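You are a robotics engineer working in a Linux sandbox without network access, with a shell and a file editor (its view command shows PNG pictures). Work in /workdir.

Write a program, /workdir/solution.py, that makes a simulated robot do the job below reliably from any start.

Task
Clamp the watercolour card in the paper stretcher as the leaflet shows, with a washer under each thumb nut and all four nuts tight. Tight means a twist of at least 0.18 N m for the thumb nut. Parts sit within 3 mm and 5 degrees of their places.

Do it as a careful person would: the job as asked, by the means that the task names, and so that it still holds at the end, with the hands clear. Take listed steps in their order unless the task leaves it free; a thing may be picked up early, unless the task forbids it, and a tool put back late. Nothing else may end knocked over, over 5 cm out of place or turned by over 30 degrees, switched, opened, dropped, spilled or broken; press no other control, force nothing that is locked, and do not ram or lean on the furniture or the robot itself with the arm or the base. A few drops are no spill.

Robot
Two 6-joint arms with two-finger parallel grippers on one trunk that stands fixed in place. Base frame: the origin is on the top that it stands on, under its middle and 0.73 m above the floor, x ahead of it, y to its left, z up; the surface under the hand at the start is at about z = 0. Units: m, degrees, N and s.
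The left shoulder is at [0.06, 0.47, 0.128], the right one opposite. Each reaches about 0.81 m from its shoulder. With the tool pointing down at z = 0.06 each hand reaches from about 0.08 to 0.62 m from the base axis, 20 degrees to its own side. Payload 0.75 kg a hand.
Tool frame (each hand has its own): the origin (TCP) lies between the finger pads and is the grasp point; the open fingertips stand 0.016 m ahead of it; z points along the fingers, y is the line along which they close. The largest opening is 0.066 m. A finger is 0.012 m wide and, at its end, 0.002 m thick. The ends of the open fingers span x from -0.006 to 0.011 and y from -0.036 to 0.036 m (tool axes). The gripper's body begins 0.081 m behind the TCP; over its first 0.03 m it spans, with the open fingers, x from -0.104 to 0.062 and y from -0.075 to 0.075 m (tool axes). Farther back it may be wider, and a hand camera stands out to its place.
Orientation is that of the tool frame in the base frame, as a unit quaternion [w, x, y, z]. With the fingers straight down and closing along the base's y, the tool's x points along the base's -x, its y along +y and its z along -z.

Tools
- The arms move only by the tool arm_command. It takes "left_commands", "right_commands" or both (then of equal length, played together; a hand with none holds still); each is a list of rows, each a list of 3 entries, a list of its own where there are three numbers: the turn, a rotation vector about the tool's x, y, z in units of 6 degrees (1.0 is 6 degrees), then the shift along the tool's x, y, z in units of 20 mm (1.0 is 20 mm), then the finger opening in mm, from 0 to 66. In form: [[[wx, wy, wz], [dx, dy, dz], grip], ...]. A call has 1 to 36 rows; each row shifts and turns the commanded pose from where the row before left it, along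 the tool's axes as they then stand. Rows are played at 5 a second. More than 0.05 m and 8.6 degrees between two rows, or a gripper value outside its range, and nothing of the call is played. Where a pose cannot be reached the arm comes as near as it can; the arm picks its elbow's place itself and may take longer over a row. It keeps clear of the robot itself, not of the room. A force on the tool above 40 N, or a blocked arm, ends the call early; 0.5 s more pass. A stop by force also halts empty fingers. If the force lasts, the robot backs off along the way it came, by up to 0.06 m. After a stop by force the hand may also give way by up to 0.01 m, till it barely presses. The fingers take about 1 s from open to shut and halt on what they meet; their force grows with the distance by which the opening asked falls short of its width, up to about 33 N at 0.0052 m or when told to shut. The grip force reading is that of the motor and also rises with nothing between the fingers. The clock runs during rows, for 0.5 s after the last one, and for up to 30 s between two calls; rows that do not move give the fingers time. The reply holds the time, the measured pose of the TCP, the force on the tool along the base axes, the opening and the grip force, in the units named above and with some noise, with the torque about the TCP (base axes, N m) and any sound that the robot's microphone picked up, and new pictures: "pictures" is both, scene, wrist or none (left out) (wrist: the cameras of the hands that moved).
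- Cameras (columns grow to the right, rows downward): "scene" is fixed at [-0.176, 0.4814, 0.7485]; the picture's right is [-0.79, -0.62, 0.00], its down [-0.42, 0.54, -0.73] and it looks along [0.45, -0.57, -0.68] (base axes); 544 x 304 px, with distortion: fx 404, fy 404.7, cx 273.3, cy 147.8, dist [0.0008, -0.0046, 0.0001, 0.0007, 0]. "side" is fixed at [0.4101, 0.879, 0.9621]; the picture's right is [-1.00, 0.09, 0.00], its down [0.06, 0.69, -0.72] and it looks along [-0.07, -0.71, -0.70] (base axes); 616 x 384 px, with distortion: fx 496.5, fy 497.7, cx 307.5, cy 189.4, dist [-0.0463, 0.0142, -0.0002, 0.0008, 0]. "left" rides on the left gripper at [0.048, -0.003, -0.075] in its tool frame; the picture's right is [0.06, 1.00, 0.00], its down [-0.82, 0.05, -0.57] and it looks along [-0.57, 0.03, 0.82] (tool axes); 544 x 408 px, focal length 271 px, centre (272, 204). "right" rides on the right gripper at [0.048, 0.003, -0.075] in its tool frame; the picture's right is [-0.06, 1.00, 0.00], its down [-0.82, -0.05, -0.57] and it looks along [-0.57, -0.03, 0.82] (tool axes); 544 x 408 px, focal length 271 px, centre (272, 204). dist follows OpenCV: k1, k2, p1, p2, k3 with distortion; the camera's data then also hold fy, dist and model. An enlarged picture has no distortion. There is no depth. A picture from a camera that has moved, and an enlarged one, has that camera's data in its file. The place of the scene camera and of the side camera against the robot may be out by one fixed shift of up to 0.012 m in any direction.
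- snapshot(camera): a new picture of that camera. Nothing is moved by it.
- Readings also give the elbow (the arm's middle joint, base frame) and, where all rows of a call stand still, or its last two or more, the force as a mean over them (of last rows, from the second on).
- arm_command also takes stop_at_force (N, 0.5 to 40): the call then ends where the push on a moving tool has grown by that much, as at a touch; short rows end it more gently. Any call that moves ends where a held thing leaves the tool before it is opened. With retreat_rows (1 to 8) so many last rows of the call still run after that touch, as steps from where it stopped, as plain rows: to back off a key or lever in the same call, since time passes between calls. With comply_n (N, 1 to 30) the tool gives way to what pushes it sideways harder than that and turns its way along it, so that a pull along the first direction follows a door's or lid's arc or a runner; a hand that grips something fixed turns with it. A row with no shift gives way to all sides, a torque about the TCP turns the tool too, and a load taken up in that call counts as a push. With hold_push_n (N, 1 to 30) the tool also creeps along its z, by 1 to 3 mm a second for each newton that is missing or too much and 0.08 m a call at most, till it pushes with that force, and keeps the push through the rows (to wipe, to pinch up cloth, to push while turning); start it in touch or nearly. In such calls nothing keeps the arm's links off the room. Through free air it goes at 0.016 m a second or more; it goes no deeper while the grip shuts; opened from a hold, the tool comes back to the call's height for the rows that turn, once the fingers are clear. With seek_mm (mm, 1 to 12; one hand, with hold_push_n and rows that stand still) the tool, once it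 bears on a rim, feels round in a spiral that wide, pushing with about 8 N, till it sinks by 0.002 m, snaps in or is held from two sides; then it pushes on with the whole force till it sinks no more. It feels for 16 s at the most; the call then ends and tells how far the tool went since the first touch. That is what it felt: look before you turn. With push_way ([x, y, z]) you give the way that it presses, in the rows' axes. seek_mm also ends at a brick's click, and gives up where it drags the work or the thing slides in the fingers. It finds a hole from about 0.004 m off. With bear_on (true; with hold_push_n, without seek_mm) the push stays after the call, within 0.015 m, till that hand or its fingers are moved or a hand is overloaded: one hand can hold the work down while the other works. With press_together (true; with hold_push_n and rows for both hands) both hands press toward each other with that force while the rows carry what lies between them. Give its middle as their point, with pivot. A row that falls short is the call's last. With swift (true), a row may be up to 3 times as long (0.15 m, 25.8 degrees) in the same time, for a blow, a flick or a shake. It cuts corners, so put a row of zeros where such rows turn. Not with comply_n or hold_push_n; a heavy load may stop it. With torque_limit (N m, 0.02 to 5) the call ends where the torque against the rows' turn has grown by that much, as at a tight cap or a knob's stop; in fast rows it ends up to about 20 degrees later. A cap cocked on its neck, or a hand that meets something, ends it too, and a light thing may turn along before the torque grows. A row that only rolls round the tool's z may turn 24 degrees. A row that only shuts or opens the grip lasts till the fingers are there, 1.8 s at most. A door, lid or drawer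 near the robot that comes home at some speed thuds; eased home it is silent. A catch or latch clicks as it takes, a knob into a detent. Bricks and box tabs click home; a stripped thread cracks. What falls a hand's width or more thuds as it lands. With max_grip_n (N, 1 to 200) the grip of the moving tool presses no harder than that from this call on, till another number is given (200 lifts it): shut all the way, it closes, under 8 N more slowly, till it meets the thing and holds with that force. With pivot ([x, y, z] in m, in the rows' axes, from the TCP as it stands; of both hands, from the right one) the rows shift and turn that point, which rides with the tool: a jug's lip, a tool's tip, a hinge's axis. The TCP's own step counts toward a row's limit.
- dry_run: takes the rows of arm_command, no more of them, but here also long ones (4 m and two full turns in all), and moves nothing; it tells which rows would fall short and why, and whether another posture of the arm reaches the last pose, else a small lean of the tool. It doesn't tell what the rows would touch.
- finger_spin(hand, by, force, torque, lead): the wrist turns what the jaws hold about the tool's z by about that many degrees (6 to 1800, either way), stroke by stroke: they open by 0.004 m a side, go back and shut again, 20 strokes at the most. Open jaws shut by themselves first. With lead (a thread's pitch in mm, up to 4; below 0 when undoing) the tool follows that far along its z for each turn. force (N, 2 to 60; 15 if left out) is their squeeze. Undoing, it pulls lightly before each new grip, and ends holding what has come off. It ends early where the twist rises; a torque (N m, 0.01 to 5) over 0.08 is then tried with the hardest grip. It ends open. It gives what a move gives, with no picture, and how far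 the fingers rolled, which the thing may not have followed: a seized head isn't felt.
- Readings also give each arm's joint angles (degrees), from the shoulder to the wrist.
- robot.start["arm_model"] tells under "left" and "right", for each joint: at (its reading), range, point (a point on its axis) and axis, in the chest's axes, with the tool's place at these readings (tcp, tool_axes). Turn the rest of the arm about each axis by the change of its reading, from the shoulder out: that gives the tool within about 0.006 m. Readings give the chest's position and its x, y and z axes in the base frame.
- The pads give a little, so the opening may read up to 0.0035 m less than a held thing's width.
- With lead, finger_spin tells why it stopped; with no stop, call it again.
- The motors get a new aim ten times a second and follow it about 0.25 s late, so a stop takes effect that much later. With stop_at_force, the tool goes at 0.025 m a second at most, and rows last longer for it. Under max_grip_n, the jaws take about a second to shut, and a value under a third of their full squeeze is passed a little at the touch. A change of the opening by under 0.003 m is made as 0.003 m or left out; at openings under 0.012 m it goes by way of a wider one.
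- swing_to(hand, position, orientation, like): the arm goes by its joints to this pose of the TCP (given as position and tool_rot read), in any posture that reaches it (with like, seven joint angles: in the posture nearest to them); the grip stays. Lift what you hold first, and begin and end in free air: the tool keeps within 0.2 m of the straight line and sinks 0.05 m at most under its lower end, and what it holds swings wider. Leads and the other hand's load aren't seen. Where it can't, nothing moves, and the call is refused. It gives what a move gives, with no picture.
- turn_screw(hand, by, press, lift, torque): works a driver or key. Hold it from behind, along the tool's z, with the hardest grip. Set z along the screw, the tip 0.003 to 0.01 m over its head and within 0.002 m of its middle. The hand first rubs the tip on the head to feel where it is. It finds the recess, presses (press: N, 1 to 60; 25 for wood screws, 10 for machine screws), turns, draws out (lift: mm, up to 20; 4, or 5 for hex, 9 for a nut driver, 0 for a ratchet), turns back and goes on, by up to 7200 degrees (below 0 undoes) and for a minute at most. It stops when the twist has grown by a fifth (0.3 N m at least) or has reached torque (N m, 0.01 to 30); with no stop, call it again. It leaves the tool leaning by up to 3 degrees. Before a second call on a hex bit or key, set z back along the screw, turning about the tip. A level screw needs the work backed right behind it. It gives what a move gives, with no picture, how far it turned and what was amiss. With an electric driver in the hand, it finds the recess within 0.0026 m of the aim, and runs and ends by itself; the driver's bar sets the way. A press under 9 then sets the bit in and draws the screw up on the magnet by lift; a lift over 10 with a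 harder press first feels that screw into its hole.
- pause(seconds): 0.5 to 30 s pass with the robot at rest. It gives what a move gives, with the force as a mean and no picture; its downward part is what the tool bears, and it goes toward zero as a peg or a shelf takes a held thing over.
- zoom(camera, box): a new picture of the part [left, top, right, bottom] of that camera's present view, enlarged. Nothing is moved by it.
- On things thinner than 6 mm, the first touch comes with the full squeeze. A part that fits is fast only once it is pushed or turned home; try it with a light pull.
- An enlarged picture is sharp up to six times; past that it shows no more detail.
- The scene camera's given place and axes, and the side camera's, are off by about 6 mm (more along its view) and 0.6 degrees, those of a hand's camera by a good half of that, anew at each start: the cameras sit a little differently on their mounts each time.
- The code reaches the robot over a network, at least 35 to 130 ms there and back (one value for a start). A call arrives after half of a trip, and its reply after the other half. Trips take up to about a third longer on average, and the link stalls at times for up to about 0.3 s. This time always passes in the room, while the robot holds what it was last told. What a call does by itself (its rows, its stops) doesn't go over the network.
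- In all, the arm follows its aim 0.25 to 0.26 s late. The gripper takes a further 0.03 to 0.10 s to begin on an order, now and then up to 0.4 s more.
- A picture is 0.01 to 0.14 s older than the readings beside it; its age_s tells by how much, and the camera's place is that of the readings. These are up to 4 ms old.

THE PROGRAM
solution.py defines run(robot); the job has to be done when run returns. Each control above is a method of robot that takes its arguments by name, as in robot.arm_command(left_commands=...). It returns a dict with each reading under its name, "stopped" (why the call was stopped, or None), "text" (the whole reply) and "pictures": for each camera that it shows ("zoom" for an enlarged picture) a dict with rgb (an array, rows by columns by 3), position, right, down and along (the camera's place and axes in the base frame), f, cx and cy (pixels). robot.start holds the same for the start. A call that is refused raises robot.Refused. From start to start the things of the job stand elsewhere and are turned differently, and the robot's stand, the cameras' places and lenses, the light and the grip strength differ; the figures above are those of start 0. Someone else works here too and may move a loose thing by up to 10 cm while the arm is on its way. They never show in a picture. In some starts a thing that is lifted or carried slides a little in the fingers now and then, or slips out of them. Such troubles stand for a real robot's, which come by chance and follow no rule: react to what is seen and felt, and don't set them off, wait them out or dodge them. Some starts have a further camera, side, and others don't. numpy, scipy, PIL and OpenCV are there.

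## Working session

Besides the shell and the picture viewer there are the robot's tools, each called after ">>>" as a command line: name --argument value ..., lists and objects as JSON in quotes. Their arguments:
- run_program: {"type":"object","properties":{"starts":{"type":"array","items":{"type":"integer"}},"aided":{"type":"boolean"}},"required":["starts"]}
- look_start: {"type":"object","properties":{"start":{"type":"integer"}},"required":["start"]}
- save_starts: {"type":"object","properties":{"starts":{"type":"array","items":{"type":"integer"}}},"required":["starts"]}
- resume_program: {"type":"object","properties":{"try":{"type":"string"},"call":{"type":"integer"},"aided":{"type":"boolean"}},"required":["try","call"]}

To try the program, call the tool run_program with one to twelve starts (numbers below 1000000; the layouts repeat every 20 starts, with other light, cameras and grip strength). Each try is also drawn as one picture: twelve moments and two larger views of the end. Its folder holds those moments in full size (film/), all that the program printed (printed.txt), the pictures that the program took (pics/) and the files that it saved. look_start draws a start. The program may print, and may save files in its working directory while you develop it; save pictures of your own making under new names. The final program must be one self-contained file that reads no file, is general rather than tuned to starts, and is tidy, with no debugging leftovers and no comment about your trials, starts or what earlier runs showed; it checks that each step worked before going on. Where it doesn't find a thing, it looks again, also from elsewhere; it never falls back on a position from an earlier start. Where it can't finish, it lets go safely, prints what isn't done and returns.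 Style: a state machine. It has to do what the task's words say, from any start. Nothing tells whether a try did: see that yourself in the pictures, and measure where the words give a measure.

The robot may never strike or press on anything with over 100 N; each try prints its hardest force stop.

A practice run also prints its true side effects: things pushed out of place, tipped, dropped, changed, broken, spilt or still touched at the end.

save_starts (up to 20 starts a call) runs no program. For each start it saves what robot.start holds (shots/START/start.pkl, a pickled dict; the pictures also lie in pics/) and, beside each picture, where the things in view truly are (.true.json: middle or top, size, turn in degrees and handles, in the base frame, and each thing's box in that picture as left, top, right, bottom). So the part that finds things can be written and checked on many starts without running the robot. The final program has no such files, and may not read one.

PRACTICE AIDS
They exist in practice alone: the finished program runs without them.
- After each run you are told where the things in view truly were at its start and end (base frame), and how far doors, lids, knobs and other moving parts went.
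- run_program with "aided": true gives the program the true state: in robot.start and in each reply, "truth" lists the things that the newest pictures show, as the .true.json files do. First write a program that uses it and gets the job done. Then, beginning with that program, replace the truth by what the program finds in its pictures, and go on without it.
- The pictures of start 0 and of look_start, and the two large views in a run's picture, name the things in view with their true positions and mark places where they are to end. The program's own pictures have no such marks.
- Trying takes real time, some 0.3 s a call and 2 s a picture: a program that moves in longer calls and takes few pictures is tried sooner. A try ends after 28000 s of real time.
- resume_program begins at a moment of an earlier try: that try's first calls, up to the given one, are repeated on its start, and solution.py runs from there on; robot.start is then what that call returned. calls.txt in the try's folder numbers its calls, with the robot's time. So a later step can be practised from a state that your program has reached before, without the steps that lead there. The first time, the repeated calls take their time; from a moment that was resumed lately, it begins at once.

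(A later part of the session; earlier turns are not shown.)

```bash
cd /workdir; cat dev/src/50_arm.py dev/src/55_room.py dev/src/58_parts.py dev/src/60_finding.py
```

```text
# ---------------------------------------------------------------- an arm

class Trouble(Exception):
    """A step did not go as planned."""


class Arm:
    """One arm with its fingers and its camera. All poses here are true ones, after calibration.

    The joints are soft and have friction, so each is commanded ahead of where it should stand:
    by its droop under gravity, and by half its dead band in the way it is going.
    """

    BAND = np.radians([0.27, 0.6, 0.42, 0.1, 0.17, 0.3])
    DROOP = np.radians([0, -2.4, -2.1, 0, 0, 0])
    STRIDE = np.radians([3.5, 3.5, 4, 6, 6, 7])

    def __init__(self, robot, name):
        self.robot, self.name = robot, name
        start = robot.start
        picture = start["pictures"][name]
        self.chain = Chain(start["arm_model"][name], start["chest position"])
        self.calibration = Calibration(self.chain, inverse(self.reading(start)) @ picture_pose(picture))
        self.gains = white_gains(picture["rgb"])
        self.opening = WIDE_OPEN
        self.command, self.anchored = None, False
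        self.bias, self.way = np.zeros(6), np.zeros(6)
        self.sightings = []
        self.part = self.grip = self.width = None
        self.note(start)
        self.frame = self.view()

    def reading(self, reply):
        w, x, y, z = reply[self.name + "_tool_rot"]
        return pose(reply[self.name + "_position"], Rotation.from_quat([x, y, z, w]).as_matrix())

    def note(self, reply):
        """Takes in a reply; the camera's pose is finer than the other readings."""
        self.reply = reply
        self.picture = (reply.get("pictures") or {}).get(self.name)
        read = self.reading(reply)
        if self.picture is not None:
            read = picture_pose(self.picture) @ inverse(self.calibration.lens)
        self.joints = self.chain.solve(read)
        self.gap = reply[self.name + "_finger_gap"]
        self.force = np.array(reply[self.name + "_force"], float)
        self.torque = np.array(reply[self.name + "_ft_torque"], float)

    @property
    def tool(self):
        return self.calibration.tool(self.joints)

    def solids(self):
        """The hand and the forearm as boxes, for the other arm to keep clear of."""
        fore = self.chain.frames(self.joints)[1]
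        middle = apply(self.tool, -self.chain.hand * UP) - fore[:, 2] * self.chain.fore / 2
        return hand_solids(self.tool) + [solid(pose(middle, fore), (0, 0, self.chain.fore / 2 + 0.04), 0.05)]

    def solve(self, tool, room=0.0):
        """The joints for a pose, or None where it is out of reach."""
        joints = self.calibration.joints(tool)
        return joints if self.chain.room(joints) >= room else None

    def strain(self, tools):
        """How awkward each of a stack of poses is; inf where it is out of reach."""
        errors = self.calibration.errors
        return self.chain.strain(self.chain.solve(inverse(self.calibration.mounting(errors)) @ tools) - errors[:6])

    def reach(self, tool):
        joints = self.solve(tool, -1.0)
        if joints is None:
            raise Trouble(f"the {self.name} arm cannot reach that far")
        return joints

    def effort(self, joints):
        """How far it is to these joints, in degrees of the slowest one."""
        return np.degrees(np.abs((joints - self.joints) * self.STRIDE[0] / self.STRIDE).max())

    def droop(self, joints):
        return self.DROOP * self.chain.levers(joints) + self.bias

    def anchor(self):
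        """Gives the arm an absolute command where it stands, so that rows can count from it."""
        self.command, self.way = self.joints + self.droop(self.joints), np.zeros(6)
        self.anchored = True
        aim = self.chain.forward(self.command)
        x, y, z, w = Rotation.from_matrix(aim[:3, :3]).as_quat().tolist()
        self.note(self.robot.swing_to(hand=self.name, position=aim[:3, 3].tolist(), orientation=[w, x, y, z],
                                      like=list(self.reply[self.name + "_joint angles"])))

    def row(self, start, end):
        step = inverse(start) @ end
        return [(np.degrees(rotvec(step[:3, :3])) / 6).tolist(), (step[:3, 3] / 0.02).tolist(),
                1000 * float(np.clip(self.opening, 0, WIDE_OPEN))]

    def send(self, aims, look=False, **options):
        """Sends commanded poses as rows. Returns why the arm stopped early, or None."""
        rows = [self.row(*pair) for pair in zip(aims, aims[1:])]
        for first in range(0, len(rows), 36):
            pictures = {"pictures": "wrist"} if look and first + 36 >= len(rows) else {}
            self.note(self.robot.arm_command(**{self.name + "_commands": rows[first:first + 36]},
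                                             **pictures, **options))
            cause = self.reply["stopped"] or ("out of reach" if "out of reach" in self.reply["text"] else None)
            if cause:
                self.command, self.way = self.joints + self.droop(self.joints), np.zeros(6)
                self.anchored = False
                if self.part and "left the tool" in cause:
                    self.lose()
                return cause
        return None

    def lose(self):
        """Takes note that the held part has slipped out, and lies somewhere below."""
        place = self.tool @ self.grip
        self.part.place = pose(np.r_[place[:2, 3], 0.025], about(UP, heading(place[:3, 0])))
        self.part = None

    def play(self, commands, rest=1, **options):
        """Goes through joint commands, and rests for some rows."""
        aims = [self.chain.forward(self.command)]
        for command in commands:
            aims += between(aims[-1], self.chain.forward(command), 0.045, 8.3)
            self.command = command
        return self.send(aims + aims[-1:] * rest, **options)

    def roll(self, degrees, stride, rest=0, **options):
        """Sets the fingers, then turns the last joint alone."""
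        angles = np.linspace(0, degrees, int(abs(degrees) / stride) + 2)
        start = self.chain.forward(self.command)
        self.command = self.command + np.radians([0, 0, 0, 0, 0, degrees])
        return self.send([start @ pose(axes=about(UP, angle)) for angle in [0, *angles] + [degrees] * rest], **options)

    def telling(self, change):
        """The part of a change of the joints that moves the tool; a nearly straight elbow hardly does."""
        here = self.chain.forward(self.joints)
        slopes = np.array([difference(self.chain.forward(self.joints + step), here) / 1e-6
                           for step in 1e-6 * np.eye(6)]) * (0.1, 0.1, 0.1, 1, 1, 1)
        normal = slopes @ slopes.T
        return np.linalg.solve(normal + 0.02 ** 2 * np.eye(6), normal @ change)

    def follow(self, path, free=True, **options):
        """Takes the joints along a path; in free air, the miss at its end corrects the droop."""
        commands, last = [], self.joints
        for joints in path:
            self.way = np.where(np.abs(joints - last) > np.radians(0.04), np.sign(joints - last), self.way)
            last = joints
            commands.append(joints + self.droop(joints) + self.BAND * self.way)
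        cause = self.play(commands, **options)
        if free and not cause:
            self.bias += 0.5 * self.telling(last - self.joints)
        return cause

    def steps(self, start, end):
        count = int(np.abs((end - start) / self.STRIDE).max()) + 1
        return [start + (end - start) * share for share in np.linspace(0, 1, count + 1)[1:]]

    def glide(self, *targets, stride=0.015, **options):
        """Moves the tool along straight lines."""
        tools = [tool for pair in zip((self.tool, *targets), targets) for tool in between(*pair, stride, 5)]
        cause = self.follow([self.reach(tool) for tool in tools], **options)
        if cause:
            raise Trouble(f"the {self.name} arm was stopped: {cause}")

    def miss(self, target, marks):
        """How far the worst of some points of the tool is from its place: sideways, and in height."""
        off = apply(target, marks) - apply(self.tool, marks)
        return np.hypot(off[:, 0], off[:, 1]).max(), np.abs(off[:, 2]).max()

    def settle(self, target, marks, sideways=0.0007, height=0.002, tries=6):
        """Nudges the tool until those points of it are in their places."""
        goal = self.reach(target)
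        for attempt in range(tries):
            if np.all(np.divide(self.miss(target, marks), (sideways, height)) < 1 + 0.12 * attempt):
                return
            self.follow([self.joints + self.telling(goal - self.joints)], look=True)

    def relax(self, lean):
        """Puts the commands in the middle of the dead bands, where the joints do not creep, but for a slight lean."""
        self.way = np.zeros(6)
        self.play([self.reach(shifted(self.tool, lean)) + self.droop(self.joints)], rest=0)

    def set_fingers(self, opening, squeeze=FULL_SQUEEZE, **options):
        """Opens or shuts the fingers where the hand stands."""
        self.opening = opening
        return self.play([], rest=2, max_grip_n=squeeze, **options)

    def shot(self):
        """The newest picture with the joints and the opening that go with it."""
        if self.picture is None:
            self.play([], look=True)
        return self.picture, self.joints, self.gap

    def view(self, shot=None):
        """A picture with the camera's true pose and the fingers masked out."""
        picture, joints, gap = shot or self.shot()
        tool = self.calibration.tool(joints)
        view = View(picture, self.gains, tool @ self.calibration.eye())
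        for side in (-1, 1):
            near, far, back, inner = finger_edges(gap - 0.002, side)
            near, outward = near + (0.001, 0, 0.0007), side * 0.3 * LEFT
            corners = [near, near + side * 0.002 * LEFT, near + 0.028 * back, near + 0.028 * back + outward,
                       far + 0.075 * inner + outward, far + 0.075 * inner, far]
            cv2.fillPoly(view.blind, [view.project(apply(tool, corners)).astype(np.int32)], 1)
        return view

    def sees(self, tool, points):
        """Which points the camera would show past the open fingers with the tool in this pose."""
        local = apply(inverse(tool @ self.calibration.eye()), points)
        return self.frame.shows(self.frame.project(apply(self.frame.camera, local)), 8)

    def aimed(self, axes, point, row, distance):
        """The tool's pose with these axes whose camera has the point on a row of its picture."""
        eye = self.calibration.eye()
        ray = eye[:3, :3] @ unit([0, row, 1])
        return pose(point - axes @ (eye[:3, 3] + distance * ray), axes)


# ---------------------------------------------------------------- what stands in the way

def solid(place, half, radius=0.0):
    """A box whose upright edges are rounded off by a radius, which adds to its size."""
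    return inverse(place), np.array(half, float), radius


def clearance(solids, points, pads=0.0):
    """The least distance from the points to the solids; below zero where they overlap."""
    back, half, radius = (np.array(part) for part in zip(*solids))
    x, y, z = (np.abs(back[:, :3, :3] @ points.T + back[:, :3, 3:]) - half[..., None]).transpose(1, 0, 2)
    flat = np.sqrt(np.maximum(x, 0) ** 2 + np.maximum(y, 0) ** 2) + np.minimum(np.maximum(x, y), 0) - radius[:, None]
    outside = np.sqrt(np.maximum(flat, 0) ** 2 + np.maximum(z, 0) ** 2)
    return (outside + np.minimum(np.maximum(flat, z), 0) - pads).min()


def hand_solids(tool):
    """Fingertips, fingers and body of a nearly shut hand."""
    return [solid(tool @ pose((0.002, 0, -0.002)), (0.017, 0.035, 0.018)),
            solid(tool @ pose((0, 0, -0.05)), (0.033, 0.06, 0.03)),
            solid(tool @ pose((-0.02, 0, -0.135)), (0.088, 0.08, 0.06))]


def surroundings(base, shoulders):
    """Table, board and cleats, the robot's own posts, and the zones past the board's edges that the hands keep out of."""
    floor = base @ pose(-BASE_TOP * UP)
    return [solid(floor @ pose(-0.1 * UP), (2, 2, 0.1)),
            solid(floor, (*BOARD_HALF, BOARD_TOP)),
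            solid(floor, (BASE_HALF[0] + 0.012, 0.021, BASE_TOP - 0.01)),
            solid(floor, (0.021, BASE_HALF[1] + 0.012, BASE_TOP - 0.01)),
            solid(floor @ pose((BOARD_HALF[0] + 0.02, 0, 0), about(LEFT, 35)) @ pose(0.1 * AHEAD), (0.1, 2, 0.4)),
            solid(floor @ pose(-(BOARD_HALF[1] + 0.27) * LEFT), (2, 0.1, 1)),
            solid(floor @ pose((BOARD_HALF[1] + 0.35) * LEFT), (BOARD_HALF[0], 0.3, 0.095)),
            solid(np.eye(4), (0, 0, 1), 0.06),
            *(solid(pose(shoulder), (0, 0, 0.1), 0.09) for shoulder in shoulders)]


def base_solids(base):
    return [solid(base @ pose(-BASE_TOP * UP), (*BASE_HALF, BASE_TOP)),
            *(solid(base @ pose(stud), (0, 0, STUD_HEIGHT), STUD_RADIUS) for stud in STUDS)]


# ---------------------------------------------------------------- the parts

class Grip:
    """A way to hold a part: its pose in the tool's frame, the width between the pads, and how awkward it is."""

    def __init__(self, place, width, cost=0.0):
        self.place, self.width, self.cost = place, width, cost


def pinched(axes, point, at):
    """A part's pose in a tool that has these axes in the part's frame, with a point of the part at a spot."""
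    return pose(np.subtract(at, axes.T @ point), axes.T)


def depth_for(reach, pitch):
    """How far behind the tips a point is held so that their lower corner reaches this far below it."""
    return (reach - TIP_WIDTH / 2 * abs(np.sin(np.radians(pitch)))) / np.cos(np.radians(pitch))


def bar_grips(span):
    """Grips on every face; those from which the hand's camera sees the bar's far end are better."""
    grips = []
    for roll, pitch, offset, short in product((0, 180, 90, -90), range(-40, 41, 10), np.linspace(-0.28, 0.28, 7) * span,
                                              (0.0025, 0.006, 0.009)):
        width, height = (BAR_THICK, BAR_WIDTH) if roll % 180 else (BAR_WIDTH, BAR_THICK)
        at = (TIP_MIDDLE, 0, TIP - depth_for(height / 2 - short, pitch))
        grip = Grip(pinched(about(AHEAD, roll) @ leaning(0, pitch), offset * AHEAD, at), width,
                    0.15 * abs(pitch) + 200 * abs(offset) + 2000 * (short - 0.0025))
        grip.cost += 12 * (angle_between(apply(grip.place, (span + BAR_WIDTH) / 2 * AHEAD) - LENS, UP) > 69)
        grips.append(grip)
    return grips


def washer_grips():
    reach = WASHER_THICK / 2 + 0.0012
    return [Grip(pinched(leaning(0, pitch), (0, 0, 0), (TIP_MIDDLE, 0, TIP - depth_for(reach, pitch))),
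                 2 * WASHER_RADIUS, 0.6 * abs(pitch)) for pitch in range(-24, 25, 4)]


def nut_grips():
    head = (NUT_HEIGHT - NUT_HEAD) / 2 * UP
    return [Grip(pinched(leaning(0, pitch), head, (0.001 + 0.002 * abs(np.sin(np.radians(pitch))), 0, TIP - depth)),
                 2 * NUT_RADIUS, 0.1 * abs(pitch) + 1500 * (0.0075 - depth))
            for pitch in range(-180, 180, 5) for depth in (0.0075, 0.0055, 0.0035, 0.0015)]


def tipped(tilts):
    """Axes that lean by each of the tilts, in so many directions."""
    return [about(UP, 360 * step / count) @ about(AHEAD, tilt) for tilt, count in tilts for step in range(count)]


class Kind:
    """A sort of part: its looks and its bulk, how it may lie and be held, and where it belongs.

    Its mouths are the lower openings of its holes; its twins are the turns that leave it as it is;
    its drop is the height over its seat at which it is let go.
    """

    def __init__(self, name, shape, half, radius, seats, distance, stances, grips=(), mouths=(), drop=0.0):
        self.name, self.shape, self.seats, self.distance = name, shape, seats, distance
        self.stances, self.mouths, self.drop = stances, np.array(mouths, float), drop
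        self.grips = sorted(grips, key=lambda grip: grip.cost)
        self.half, self.radius = np.array(half, float), radius
        self.size = self.half + (radius, radius, 0)
        self.twins = np.array([pose(axes=about(UP, angle)) for angle in range(0, 360, 15 if radius else 180)])
        if radius:
            rim = [about(UP, angle)[:, 0] * radius for angle in range(0, 360, 30)]
        else:
            rim = [(x, y, 0) for x in np.linspace(-half[0], half[0], 25) for y in (-half[1], half[1])]
            rim += [(x, y, 0) for x in (-half[0], half[0]) for y in np.arange(-half[1], half[1], 0.01)]
        self.cloud = np.array([np.add(point, z * UP) for point in rim for z in (-half[2], half[2])])

    def solid(self, place):
        return solid(place, self.half, self.radius)


def bar_kind(name, span, colour, tabs, seats, distance):
    stances = [about(LEFT, pitch) @ about(AHEAD, roll)
               for rolls, pitches in (((0, 180), (0, 11, -11)), ((33, -33, 147, -147, 90, -90), (0,)))
               for pitch in pitches for roll in rolls]
    return Kind(name, bar_shape(span, colour, tabs), ((span + BAR_WIDTH) / 2, BAR_WIDTH / 2, BAR_THICK / 2), 0,
                seats, distance, stances, bar_grips(span),
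                [(side * span / 2, 0, (tabs - 1) * BAR_THICK / 4) for side in (-1, 1)])


CARD = Kind("card", slab_shape(CARD_HALF, CARD_THICK / 2, -CARD_THICK / 2, "white", 0.005),
            (*CARD_HALF, CARD_THICK / 2), 0, [pose(-CARD_THICK / 2 * UP)], 0.26, [np.eye(3)])
LONG_BAR = bar_kind("long bar", LONG_SPAN, "green", -1,
                    [pose((side * SHORT_SPAN / 2, 0, BAR_THICK / 2), about(UP, 90)) for side in (1, -1)], 0.2)
SHORT_BAR = bar_kind("short bar", SHORT_SPAN, "red", 1,
                     [pose((0, side * LONG_SPAN / 2, BAR_THICK / 2)) for side in (1, -1)], 0.18)
WASHER = Kind("washer", washer_shape(), (0, 0, WASHER_THICK / 2), WASHER_RADIUS,
              [pose(stud + (BAR_THICK + WASHER_THICK / 2) * UP) for stud in STUDS], 0.135,
              tipped([(0, 1), (25, 4)]), washer_grips(), [-WASHER_THICK / 2 * UP], 0.003)
NUT = Kind("thumb nut", nut_shape(), (0, 0, NUT_HEIGHT / 2), NUT_RADIUS,
           [pose(stud + (BAR_THICK + WASHER_THICK + NUT_HEIGHT / 2) * UP) for stud in STUDS], 0.14,
           tipped([(0, 1), (180, 1), (35, 8), (90, 12), (145, 6)]), nut_grips(), [-NUT_HEIGHT / 2 * UP],
           THREAD_LENGTH)
KINDS = (CARD, LONG_BAR, SHORT_BAR, WASHER, NUT)


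class Part:
    """One part: where it was last seen, and how far along it is."""

    def __init__(self, kind, place):
        self.kind, self.place = kind, place
        self.seat = None
        self.turned = self.tight = self.done = False
        self.setbacks = 0


# ---------------------------------------------------------------- finding things

class Plan:
    """The work top from above at some height, pieced together from views."""

    CELL = 0.003

    def __init__(self, views, height, middle=(0.35, -0.07), reach=(0.35, 0.68)):
        self.views = views
        axes = [np.arange(at - far, at + far, self.CELL) for at, far in zip(middle, reach)]
        self.points = np.stack([*np.meshgrid(*axes, indexing="ij"), np.full((len(axes[0]), len(axes[1])), height)], -1)
        self.pixels = [view.project(self.points) for view in views]
        self.weights = []
        for view, pixels in zip(views, self.pixels):
            sight = view.camera[:3, 3] - self.points
            self.weights.append(view.shows(pixels) * (sight[..., 2] / np.linalg.norm(sight, axis=2)) ** 3)

    def layers(self, colour):
        return [view.sample(view.likely(colour), pixels) for view, pixels in zip(self.views, self.pixels)]

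    def blend(self, layers):
        votes = sum(layer * weight for layer, weight in zip(layers, self.weights))
        return (votes / (sum(self.weights) + 0.02)).astype(np.float32)

    def share(self, colour):
        """From -1 to 1: whether each cell has this colour; 0 where no view shows it."""
        layers = [2 * layer - 1 for layer in self.layers(colour)]
        if colour == "brass":
            layers = [np.maximum(layer, 1.3 * view.sample(view.glare, pixels) - 1)
                      for layer, view, pixels in zip(layers, self.views, self.pixels)]
        return self.blend(layers)

    def stencil(self, half, radius, yaw, border):
        """Weights for the mean over a turned and rounded rectangle, less that over a border round it."""
        reach = int((np.hypot(*half) + radius + 1.5 * border) / self.CELL) + 1
        cells = self.CELL * np.stack(np.mgrid[-reach:reach + 1, -reach:reach + 1], -1)
        past = np.abs(cells @ about(UP, yaw)[:2, :2]) - half
        away = np.linalg.norm(np.maximum(past, 0), axis=2) + np.minimum(past.max(2), 0) - radius
        inside = ramp(away, self.CELL / 2, -self.CELL / 2)
        around = ramp(away, border + self.CELL / 2, border - self.CELL / 2) - inside
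        return (inside / inside.sum() - 0.5 * around / around.sum()).astype(np.float32)

    def rate(self, share, half, radius, border):
        """For each cell, how well the outline fits there at the best yaw (1 at most), and that yaw."""
        yaws = np.arange(-90, 90, 180 if radius else 3)
        ratings = np.array([cv2.filter2D(share, -1, self.stencil(np.array(half), radius, yaw, border),
                                         borderType=cv2.BORDER_CONSTANT) for yaw in yaws])
        return ratings.max(0) / 1.5, yaws[ratings.argmax(0)]

    def dark_spots(self):
        """For each cell, by how much a washer there would be darker than all that lies round it."""
        layers = []
        for layer in self.layers("dark"):
            layer = cv2.GaussianBlur(layer, (0, 0), 0.5)
            steps = [np.roll(layer, np.round(2 * way[:2]).astype(int), (0, 1))
                     - np.roll(layer, np.round(4.7 * way[:2]).astype(int), (0, 1))
                     for way in (about(UP, angle)[:, 0] for angle in range(0, 360, 45))]
            layers.append(np.clip(np.sort(steps, 0)[1:3].mean(0) / 0.15, -0.3, 1))
        return self.blend(layers)


def find_base(views):
    """A wooden rectangle with the board's colour round it, or None."""
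    plan = Plan(views, BASE_TOP)
    ratings, yaws = plan.rate((plan.share("wood") - plan.share("board")) / 2, BASE_HALF, 0, 0.03)
    cell = np.unravel_index(ratings.argmax(), ratings.shape)
    if ratings[cell] < 0.3:
        return None
    place = pose(plan.points[cell], about(UP, yaws[cell]))
    shape, doubt = base_shape(), spread([0.01, 0.01, 4], [0.015, 0.015, 0.0001])
    fits = [Fit([view], shape, place @ pose(axes=about(UP, yaw)), doubt, (12, 8, 5, 3))
            for view in views for yaw in (-5, 0, 5)]
    fit = max(fits, key=lambda fit: (fit.support - 0.4) * fit.count)
    if fit.support < 0.6:
        return place
    return pose(np.r_[fit.place[:2, 3], place[2, 3]], about(UP, heading(fit.place[:3, 0])))


def telling_views(kind, views, place, count=3):
    """Those few views that show a part best, and from the most different sides."""
    worth, sights = [], []
    for view in views:
        sight = place[:3, 3] - view.camera[:3, 3]
        shown = view.shows(view.project(apply(place, kind.cloud))).mean()
        worth.append(shown ** 2 * (sight @ view.camera[:3, 2] > 0) * np.sqrt(abs(unit(sight)[2])) / (sight @ sight))
        sights.append(sight)
    chosen = []
    while len(chosen) < count and max(worth) > 0.5:
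        chosen.append(int(np.argmax(worth)))
        worth = [value * ramp(angle_between(sight, sights[chosen[-1]]), 0, 30) for value, sight in zip(worth, sights)]
    return [views[index] for index in chosen]


def rated_fit(kind, views, guess, covariance, reaches, others=()):
    """A fit with a rating from 0 to 1 for how well it explains the views."""
    fit = Fit(views, kind.shape, guess, covariance, reaches, others)
    fit.rating = fit.support
    if kind is not WASHER and views:
        fit.rating = (fit.support + np.mean([overlap(view, kind.shape, fit.place, others) for view in views])) / 2
    return fit


def identify(kind, views, rough, others=()):
    """Tries the ways in which a part may lie about a rough place, and returns the best fit."""
    views = telling_views(kind, views, rough)
    doubt = spread({NUT: 15, CARD: (1, 1, 5)}.get(kind, 6), [0.006, 0.006, 0.008])
    reaches = (12, 7, 4) if kind.radius else (18, 10, 5)
    guesses = [rough @ pose(axes=stance) for stance in kind.stances]
    guesses += [rough @ pose(about(UP, yaw) @ (0.006, 0, 0)) for yaw in range(0, 360, 60) if kind.radius]
    fits = []
    for guess in guesses:
        fits.append(rated_fit(kind, views, guess, doubt, reaches, others))
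        if len(fits) == 2 and max(fit.rating for fit in fits) > 0.9:
            break
    best = sorted(fits, key=lambda fit: -fit.rating)[:3]
    return max((rated_fit(kind, views, fit.place, doubt, (5, 3, 3), others) for fit in best), key=lambda fit: fit.rating)


def search(kind, views, allowed, others=(), **window):
    """Fits of the things that look like this kind of part, the likeliest first."""
    plan = Plan(views, 0.04 if kind is CARD else 0.02, **window)
    if kind is WASHER:
        ratings, yaws = plan.dark_spots(), np.zeros(plan.points.shape[:2])
    else:
        ratings, yaws = plan.rate(plan.share(kind.shape.colour), kind.half[:2], 0.85 * kind.radius,
                                  0.02 if kind is CARD else 0.009)
    ratings = ratings * allowed(plan.points)
    for _ in range(2 * len(kind.seats) + 1):
        cell = np.unravel_index(ratings.argmax(), ratings.shape)
        if ratings[cell] < (0.12 if kind is NUT else 0.3):
            return
        rough = pose(plan.points[cell], about(UP, yaws[cell]))
        yield identify(kind, views, rough, others)
        ratings[(np.abs(apply(inverse(rough), plan.points)[..., :2]) < kind.size[:2] + 0.008).all(2)] = 0
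```

```bash
cd /workdir; cat dev/src/70_cell.py dev/src/72_eyes.py
```

```text
# ---------------------------------------------------------------- both arms at the work top

class Cell:
    """The two arms and what is known about the things before them."""

    def __init__(self, robot):
        self.robot = robot
        self.left, self.right = self.arms = Arm(robot, "left"), Arm(robot, "right")
        self.base = None
        self.base_shape = base_shape()
        self.room = self.fixed = [solid(np.eye(4), (2, 2, 0.1))]
        self.parts = []
        self.chance, self.restless = np.random.default_rng(0), 0

    def place_base(self, base):
        """Takes note of where the base stands, and with it the parts that are seated on it."""
        for part in self.parts:
            if part.seat is not None:
                part.place = base @ inverse(self.base) @ part.place
        self.base, self.fixed = base, self.room + base_solids(base)

    def add(self, part):
        """Lists a part; a card or washer found well above the board rests on a stand."""
        self.parts.append(part)
        height = part.place[2, 3] - self.base[2, 3] + BASE_TOP
        if part.kind in (CARD, WASHER) and not self.on_base(part) and height > BOARD_TOP + 0.006:
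            half = (CARD_HALF[0] + 0.006, CARD_HALF[1] - 0.039) if part.kind is CARD else (0.004, 0.004)
            self.room.append(solid(part.place @ pose(-(0.02 + part.kind.half[2]) * UP), (*half, 0.019)))
            self.place_base(self.base)

    def on_base(self, part):
        return (np.abs(apply(inverse(self.base), part.place[:3, 3])[:2]) < BASE_HALF).all()

    def free_seats(self, kind):
        taken = [part.seat for part in self.parts if part.kind is kind]
        return [seat for seat in range(len(kind.seats)) if seat not in taken]

    def seat_place(self, part, seat):
        """A seat's pose, turned as the part nearly is."""
        return max(self.base @ part.kind.seats[seat] @ part.kind.twins, key=lambda place: place[:3, 0] @ part.place[:3, 0])

    def seat_under(self, part):
        """The free seat on which a part lies, or None. The card need only lie flat between the studs."""
        kind = part.kind
        sideways, height = {CARD: (0.03, 0.005), NUT: (0.004, THREAD_LENGTH + SEATED)}.get(kind, (0.004, SEATED))
        for seat in self.free_seats(kind):
            off = np.abs(apply(part.place, kind.cloud) - apply(self.seat_place(part, seat), kind.cloud))
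            if off[:, :2].max() < sideways and off[:, 2].max() < height:
                return seat
        return None

    def whim(self):
        """A chance cost, so that a step that has failed is tried another way."""
        return self.chance.uniform(0, self.restless)

    def holder(self, part):
        return next((arm for arm in self.arms if arm.part is part), None)

    def lying(self, without=None):
        return [part for part in self.parts if part is not without and not self.holder(part)]

    def solids(self, without=None):
        return self.fixed + [part.kind.solid(part.place) for part in self.lying(without)]

    def screens(self, without=None):
        """The shapes that may hide a part from a camera."""
        return [(self.base_shape, self.base)] + [(part.kind.shape, part.place) for part in self.lying(without)]

    def other(self, arm):
        return self.left if arm is self.right else self.right

    def obstacles(self, arm):
        """All that an arm has to keep clear of; the other arm counts while it holds a part."""
        other = self.other(arm)
        return self.solids() + (other.solids() + [other.part.kind.solid(other.tool @ other.grip)] if other.part else [])

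    def room_for(self, arm, tool, solids=None):
        """How far a hand in this pose, and what it holds, stay from everything else."""
        points, pads = hand_cloud(round(max(arm.opening, arm.gap), 3))
        if arm.part:
            load = apply(arm.grip, arm.part.kind.cloud)
            points, pads = np.r_[points, load], np.r_[pads, np.zeros(len(load))]
        return clearance(solids or self.obstacles(arm), apply(tool, points), pads)

    def route(self, arm, goal):
        """A path of joints to the goal that climbs over whatever lies between."""
        solids = self.obstacles(arm)
        ends = [arm.tool, arm.calibration.tool(goal)]
        rooms = np.array([self.room_for(arm, end, solids) - 0.002 for end in ends])

        def clear(joints, wanted):
            tool = arm.calibration.tool(joints)
            away = np.array([np.linalg.norm(difference(tool, end) * (0.1, 0.1, 0.1, 1, 1, 1)) for end in ends])
            return self.room_for(arm, tool, solids) >= min(wanted, *(rooms + 10 * (wanted - 0.008) * away))

        for wanted, degrees in product((0.03, 0.015, 0.008), (0, 3, 6, 10, 15, 22, 30)):
            lift = np.radians([0, -degrees, 0, 0, degrees, 0])
            stops = [np.clip(joints + lift, *arm.chain.limits.T) for joints in (arm.joints, goal)] if degrees else []
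            stops = [arm.joints, *stops, goal]
            path = [joints for pair in zip(stops, stops[1:]) for joints in arm.steps(*pair)]
            if all(clear((before + after) / 2, wanted) and clear(after, wanted)
                   for before, after in zip([arm.joints] + path, path)):
                return path
        raise Trouble(f"there is no free way for the {arm.name} arm")

    def travel(self, arm, goal, **options):
        """Takes an arm to the given joints, once the other one is out of its way."""
        if not self.other(arm).part:
            self.park(self.other(arm))
        self.go(arm, goal, **options)

    def go(self, arm, goal, **options):
        if not arm.anchored:
            arm.anchor()
        arm.bias = np.zeros(6)
        if arm.follow(self.route(arm, goal), **options):
            raise Trouble(f"the {arm.name} arm was stopped on its way")

    def park(self, arm):
        goal = arm.chain.solve(pose(np.r_[arm.chain.shoulder[:2] + (0.24, -0.04 * arm.chain.side), 0.24], leaning(0)))
        if np.abs(goal - arm.joints).max() > 0.1:
            self.go(arm, goal, rest=0)

    def viewpoints(self, arm, point, distance, pitches=(-35, -15, 5, 25, 45)):
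        """Joints, tool poses and lines of sight with which the hand's camera looks at a point."""
        for yaw, pitch in product(range(-180, 180, 20), pitches):
            tool = arm.aimed(leaning(yaw, pitch), point, -0.4, distance)
            joints = arm.solve(tool, 3)
            if joints is not None:
                yield joints, tool, point - apply(tool, arm.calibration.eye()[:3, 3])

    def viewpoint(self, arm, points, distance, unlike=(), screens=()):
        """The joints for a clear view of some points, from another side than the given sights; or None."""
        middle, options = points.mean(0), []
        for joints, tool, sight in self.viewpoints(arm, middle, distance):
            cost = (100 * (1 - arm.sees(tool, points).mean()) + 0.4 * abs(angle_between(sight, -UP) - 25)
                    + sum(max(0, 50 - angle_between(sight, other)) for other in unlike)
                    + 0.1 * arm.effort(joints) + 2 * self.whim())
            options.append((cost, joints, tool, middle - sight))
        best = (np.inf, None)
        for cost, joints, tool, eye in sorted(options, key=lambda option: option[0]):
            if cost < best[0] and self.room_for(arm, tool) > 0.015:
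                hidden = [shape.hides(apply(inverse(at), eye), apply(inverse(at), points)) for shape, at in screens]
                best = min(best, (cost + 100 * np.any(hidden, 0).mean(), joints), key=lambda option: option[0])
        return best[1]

    def sight_base(self, arm, shot):
        """The base in a hand's picture as a sighting, or None."""
        view, calibration = arm.view(shot), arm.calibration
        doubt = calibration.doubt(shot[1], self.base) + spread(0.3, 0.001)

        def rating(fit):
            return fit.support * overlap(view, self.base_shape, fit.place) ** 2 * (fit.count > 60)

        fit = Fit([view], self.base_shape, self.base, 4 * doubt, (5, 3, 3))
        for step in np.random.default_rng(0).multivariate_normal(np.zeros(6), doubt + spread(1, 0.003), 10):
            if rating(fit) > 0.8:
                break
            guess = slide_onto(view, self.base_shape, moved(self.base, step), 54)
            other = Fit([view], self.base_shape, guess, 4 * doubt + spread(2, 0.006), (24, 16, 10, 5, 3, 3))
            fit = max(fit, other, key=rating)
        return calibration.sighting(shot[1], self.base, view.camera, fit) if rating(fit) > 0.7 else None

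    def sight_fingers(self, arm, shot):
        view = View(shot[0], arm.gains, arm.calibration.eye())
        fit = Fit([view], fingers_shape(shot[2]), np.eye(4), spread(1, 0.004), (16, 8, 4, 3))
        return arm.calibration.sighting(None, np.eye(4), view.camera, fit) if fit.support > 0.6 else None

    def calibration_postures(self, arm, count):
        """Postures that look at the base and differ as much as they can, a plain one first."""
        postures = []
        for yaw, pitch, roll, distance in product(range(0, 360, 20), (-25, -5, 15), (-20, 0, 20), (0.24, 0.31)):
            tool = arm.aimed(leaning(yaw, pitch, roll), self.base[:3, 3], -0.3, distance)
            joints = arm.solve(tool, 5)
            if joints is not None and self.room_for(arm, tool) > 0.045:
                postures.append(joints)
        chosen = [self.viewpoint(arm, apply(self.base, self.base_shape.points), 0.36)]
        while len(chosen) < count:
            apart = np.linalg.norm((np.array(postures)[:, None] - chosen) * (3, 2, 2, 1.5, 1.5, 0.7), axis=2)
            chosen.append(postures[np.argmax(apart.min(1) + [0.02 * self.whim() for _ in postures])])
        return chosen[:1] + sorted(chosen[1:], key=lambda joints: joints[5])

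    def calibrate(self, arm):
        """Looks at the base from many postures, which have to agree. Returns the shots."""
        shots, sightings = [], []
        arm.calibration = Calibration(arm.chain, arm.calibration.lens)
        for joints in self.calibration_postures(arm, 10):
            self.travel(arm, joints, look=True, rest=2)
            shots.append(arm.shot())
            sightings += filter(None, [self.sight_base(arm, shots[-1])])
            arm.calibration.learn(sightings)
        for _ in range(2):
            bases = list(filter(None, (self.sight_base(arm, shot) for shot in shots)))
            fingers = list(filter(None, (self.sight_fingers(arm, shot) for shot in shots[::3])))
            arm.sightings = bases + fingers
            arm.calibration.learn(arm.sightings)
        if sum(arm.calibration.miss(sighting) < 3 for sighting in bases) < 7 or not fingers:
            raise Trouble(f"the {arm.name} hand's camera cannot make out the stretcher's base")
        return shots


# ---------------------------------------------------------------- keeping track of the parts

class Lookout:
    """Finds the parts with the hands' cameras and keeps the cell's list of them true."""

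    def __init__(self, cell):
        self.cell = cell
        self.lookalikes = []

    def allowed(self, kind, without=None):
        """A test for the places where a part of this kind may yet turn up."""
        cell = self.cell
        taken = [(inverse(part.place), part.kind.size[:2] + 0.009 * (kind is WASHER))
                 for part in cell.lying(without) if part.kind is not CARD or kind is CARD]
        taken += [(inverse(place), other.size[:2]) for other, place in self.lookalikes if other is kind]

        def test(points):
            x, y, _ = np.moveaxis(apply(inverse(cell.base), points), -1, 0)
            free = (x > -0.29) & (x < BOARD_HALF[0] + 0.03) & (y > -0.58) & (y < np.where(x < -0.17, 0.5, 0.42))
            for arm in cell.arms:
                free &= np.linalg.norm(points[..., :2] - arm.chain.shoulder[:2], axis=-1) > 0.1
            for back, size in taken:
                free &= (np.abs(apply(back, points)[..., :2]) > size).any(-1)
            return free
        return test

    def missing(self, kind):
        return len(kind.seats) - sum(part.kind is kind for part in self.cell.parts)

    def gather(self, views):
        """Adds to the list what the views show of the parts that are missing from it."""
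        for kind in (CARD, LONG_BAR, SHORT_BAR, NUT, WASHER):
            fits = search(kind, views, self.allowed(kind), self.cell.screens()) if self.missing(kind) else ()
            for fit in sorted(fits, key=lambda fit: -fit.rating):
                say('   candidate', kind.name, '%.2f %.2f' % (fit.rating, fit.weakest), fit.place[:3, 3] * 1000)
                if (self.missing(kind) and fit.rating > 0.6 and (fit.weakest > 0.25 or fit.rating > 0.7)
                        and self.allowed(kind)(fit.place[:3, 3])):
                    self.cell.add(Part(kind, tidied(kind, fit.place)))

    def survey(self, views=()):
        """Looks over the whole work top, and once more from elsewhere if a part is still missing."""
        cell, views = self.cell, list(views)
        spots = apply(cell.base, [(x, y, -0.02) for x in np.arange(-0.28, 0.19, 0.02) for y in np.arange(-0.57, 0.5, 0.02)])
        spots = spots[self.allowed(CARD)(spots) | (np.abs(apply(inverse(cell.base), spots)[:, 1]) < 0.4)]

        def cover(shown, eye):
            sight = eye - spots
            return shown * (sight[:, 2] / np.linalg.norm(sight, axis=1)) ** 3

        covered = sum(cover(view.shows(view.project(spots)), view.camera[:3, 3]) for view in views)
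        for wanted in (0.6, 1.8):
            for arm in sorted(cell.arms, key=lambda arm: abs(arm.tool[1, 3])):
                mine = spots[:, 1] * arm.chain.side > -0.02
                options = [(joints, cover(arm.sees(tool, spots), point - sight))
                           for point in spots[mine][::53] for joints, tool, sight in cell.viewpoints(arm, point, 0.35, (0, 20))
                           if cell.room_for(arm, tool, cell.fixed) > 0.06]
                for _ in range(6):
                    gains = [np.minimum(gain, np.maximum(wanted - covered, 0))[mine].sum() for _, gain in options]
                    best = np.argmax([gain * (1 - arm.effort(joints) / 400) for gain, (joints, _) in zip(gains, options)])
                    if gains[best] < 4:
                        break
                    joints, gain = options.pop(best)
                    arm.opening = WIDE_OPEN
                    cell.travel(arm, joints, look=True)
                    views.append(arm.view())
                    covered = covered + gain
            self.gather(views)
            if not any(self.missing(kind) for kind in KINDS):
                return

    def views_of(self, arm, points, distance, screens=(), unlike=()):
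        """Views of some points from two sides, as far as the arm can get them."""
        views, sights = [], list(unlike)
        for _ in range(2):
            options = (self.cell.viewpoint(arm, points, distance * factor, sights, screens) for factor in (1, 1.3, 1.7))
            joints = next((joints for joints in options if joints is not None), None)
            if joints is not None:
                arm.opening = WIDE_OPEN
                self.cell.travel(arm, joints, look=True)
                views.append(arm.view())
                sights.append(points.mean(0) - views[-1].camera[:3, 3])
        return views

    def close_views(self, arm, part, place, unlike=()):
        return self.views_of(arm, apply(place, part.kind.cloud), part.kind.distance, self.cell.screens(part), unlike)

    def confirm(self, arm, part):
        """Makes sure from the hand's newest picture that a part is still there, and corrects its place."""
        fit = rated_fit(part.kind, [arm.view()], part.place, spread(0.7, [0.002, 0.002, 0.001]), (8, 5, 3),
                        self.cell.screens(part))
        say('   check', part.kind.name, '%.2f %.2f' % (fit.rating, fit.weakest), mm(difference(fit.place, part.place)), true(arm, part=part, place=fit.place))
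        if fit.rating < 0.5 or fit.weakest < 0.2:
            raise Trouble(f"the {part.kind.name} has been moved")
        part.place = shifted(part.place, fit.place[:3, 3] - part.place[:3, 3])

    def check_grip(self, arm, keep=True):
        """Sees how the held part sits in the fingers. A passing strain is not kept as its grip."""
        kind, tool = arm.part.kind, arm.tool
        play = spread((3, 10, 3) if kind.radius else (2, 3, 1), (0.003, 0.0005, 0.003), arm.grip[:3, 3], TIP * UP)
        axes = np.kron(np.eye(2), tool[:3, :3])
        fit = rated_fit(kind, [arm.view()], tool @ arm.grip, axes @ play @ axes.T, (14, 8, 4, 3))
        say('   grip', kind.name, '%.2f %.2f %.2f' % (fit.rating, fit.support, fit.weakest), mm(difference(inverse(tool) @ fit.place, arm.grip)), 'gap %.1f' % (1000 * arm.gap))
        if fit.rating < 0.45 or abs(arm.gap - arm.width) > 0.004:
            raise Trouble(f"the {kind.name} is not where it should be in the fingers")
        arm.part.place = fit.place
        if keep:
            arm.grip = inverse(tool) @ fit.place

    def measure_card(self, arm):
        """The other hand looks how the card sits in the fingers."""
        card, tool = arm.part, arm.tool
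        views = self.close_views(self.cell.other(arm), card, tool @ arm.grip)
        doubt = spread(4, 0.006, apply(tool, arm.grip[:3, 3]), apply(tool, TIP * UP))
        fit = rated_fit(CARD, views, tool @ arm.grip, doubt, (24, 14, 8, 5, 3))
        say('   measured %.2f %.2f' % (fit.rating, fit.weakest), len(views), mm(difference(fit.place, tool @ arm.grip)), true(arm, place=fit.place))
        if fit.rating < 0.55:
            raise Trouble("the card is not where it should be in the fingers")
        card.place, arm.grip = fit.place, inverse(tool) @ fit.place

    def fit_base(self, views, guess, doubt, reaches):
        """A fit of the base together with the bars that are home on it."""
        cell = self.cell
        bars = [part for part in cell.parts if part.done and part.kind in (LONG_BAR, SHORT_BAR)]
        others = [(part.kind.shape, part.place) for part in cell.parts if part not in bars]
        return Fit(views, cell.base_shape, guess, doubt, reaches, others, [(bar.kind.shape, bar.kind.seats[bar.seat]) for bar in bars])

    def track_base(self, views):
        """Follows the base, which has some play between its cleats."""
        fit = self.fit_base(views, self.cell.base, spread((0.01, 0.01, 0.5), (0.0015, 0.0015, 0.0001)), (10, 6, 4, 3))
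        say('   base %.2f %.2f' % (fit.support, fit.weakest), fit.count, mm(difference(fit.place, self.cell.base)))
        if fit.support > 0.5:
            self.cell.place_base(fit.place)

    def refind_base(self, arm):
        """Looks at the whole base from two sides, in case it has been pushed out of its cleats."""
        cell, doubt = self.cell, spread((0.01, 0.01, 3), (0.01, 0.01, 0.0001))
        views = self.views_of(arm, apply(cell.base, cell.base_shape.points[::4]), 0.36)
        steps = [np.zeros(6), *cell.chance.multivariate_normal(np.zeros(6), doubt, 8)]
        fit = max((self.fit_base(views, moved(cell.base, step), doubt, (18, 10, 5, 3)) for step in steps),
                  key=lambda fit: fit.support + fit.weakest)
        say('   refound base %.2f %.2f' % (fit.support, fit.weakest), fit.count, mm(difference(fit.place, cell.base)))
        if fit.support > 0.55 and fit.weakest > 0.3:
            cell.place_base(fit.place)

    def follow_nut(self, arm, nut):
        """Finds a nut on its stud in the hand's newest picture; the base may have given way."""
        view = arm.view()
        fit = max((rated_fit(NUT, [view], guess, spread(0.5, 0.003), (14, 8, 4, 3))
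                   for guess in (nut.place, slide_onto(view, NUT.shape, nut.place, 30))), key=lambda fit: fit.rating)
        say('      nut %.2f' % fit.rating, 1000 * apply(inverse(arm.tool), fit.place[:3, 3]), true(arm, part=nut, place=fit.place))
        if fit.rating < 0.6:
            raise Trouble("a thumb nut is not between the fingers")
        nut.place = shifted(nut.place, fit.place[:3, 3] - nut.place[:3, 3])

    def seat_miss(self, arm, part):
        """How far the corners of a part on a seat are from their places, in the base's axes; None if it is not there."""
        cell, kind, views = self.cell, part.kind, []
        for _ in range(2):
            sights = [part.place[:3, 3] - view.camera[:3, 3] for view in views]
            views = self.close_views(arm, part, cell.base @ kind.seats[part.seat], sights)
            self.track_base(views)
            goal = cell.seat_place(part, part.seat)
            guess = part.place if kind is CARD else shifted(goal, (kind is NUT and not part.tight) * THREAD_LENGTH * UP)
            doubt = spread((1, 1, 3), (0.005, 0.005, 0.001)) if kind is CARD else spread((3, 3, 0.5), (0.001, 0.001, 0.004))
            fit = rated_fit(kind, views, guess, doubt, (12, 7, 4, 3), cell.screens(part))
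            say('   seated? %.2f %.2f' % (fit.rating, fit.weakest), len(views), mm(difference(fit.place, goal)), true(arm, part=part, place=fit.place))
            if fit.rating > 0.55:
                part.place = fit.place
                return (apply(fit.place, kind.cloud) - apply(goal, kind.cloud)) @ cell.base[:3, :3]
        return None

    def inspect(self, arm, part):
        """Takes a close look at a part from two sides; follows it if it has been moved."""
        cell, kind = self.cell, part.kind
        for _ in range(3):
            views = self.close_views(arm, part, part.place)
            if not views:
                break
            rough = pose(part.place[:3, 3], about(UP, heading(part.place[:3, 0])))
            fit = identify(kind, views, rough, cell.screens(part))
            alone = [rated_fit(kind, [view], fit.place, spread(0.5, 0.0007), (3,), cell.screens(part)).rating for view in views]
            say('   inspect',kind.name,fit.place[:3,3]*1000,'tilt %.0f'%angle_between(fit.place[:3,2],UP),'%.2f'%fit.rating,np.array(alone))
            if fit.rating > 0.68 and alone[-1] > 0.55:
                part.place = tidied(kind, fit.place)
                return
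            window = {"middle": part.place[:2, 3], "reach": [0.13 + kind.size.max()] * 2}
            fit = next((fit for fit in search(kind, views[-1:], self.allowed(kind, part), cell.screens(part), **window)
                        if fit.rating > 0.6), None)
            if fit is None:
                break
            part.place = fit.place
        cell.parts.remove(part)
        if kind is WASHER:
            self.lookalikes = self.lookalikes[-5:] + [(kind, part.place)]
        raise Trouble(f"a {kind.name} is not where it was seen")
```

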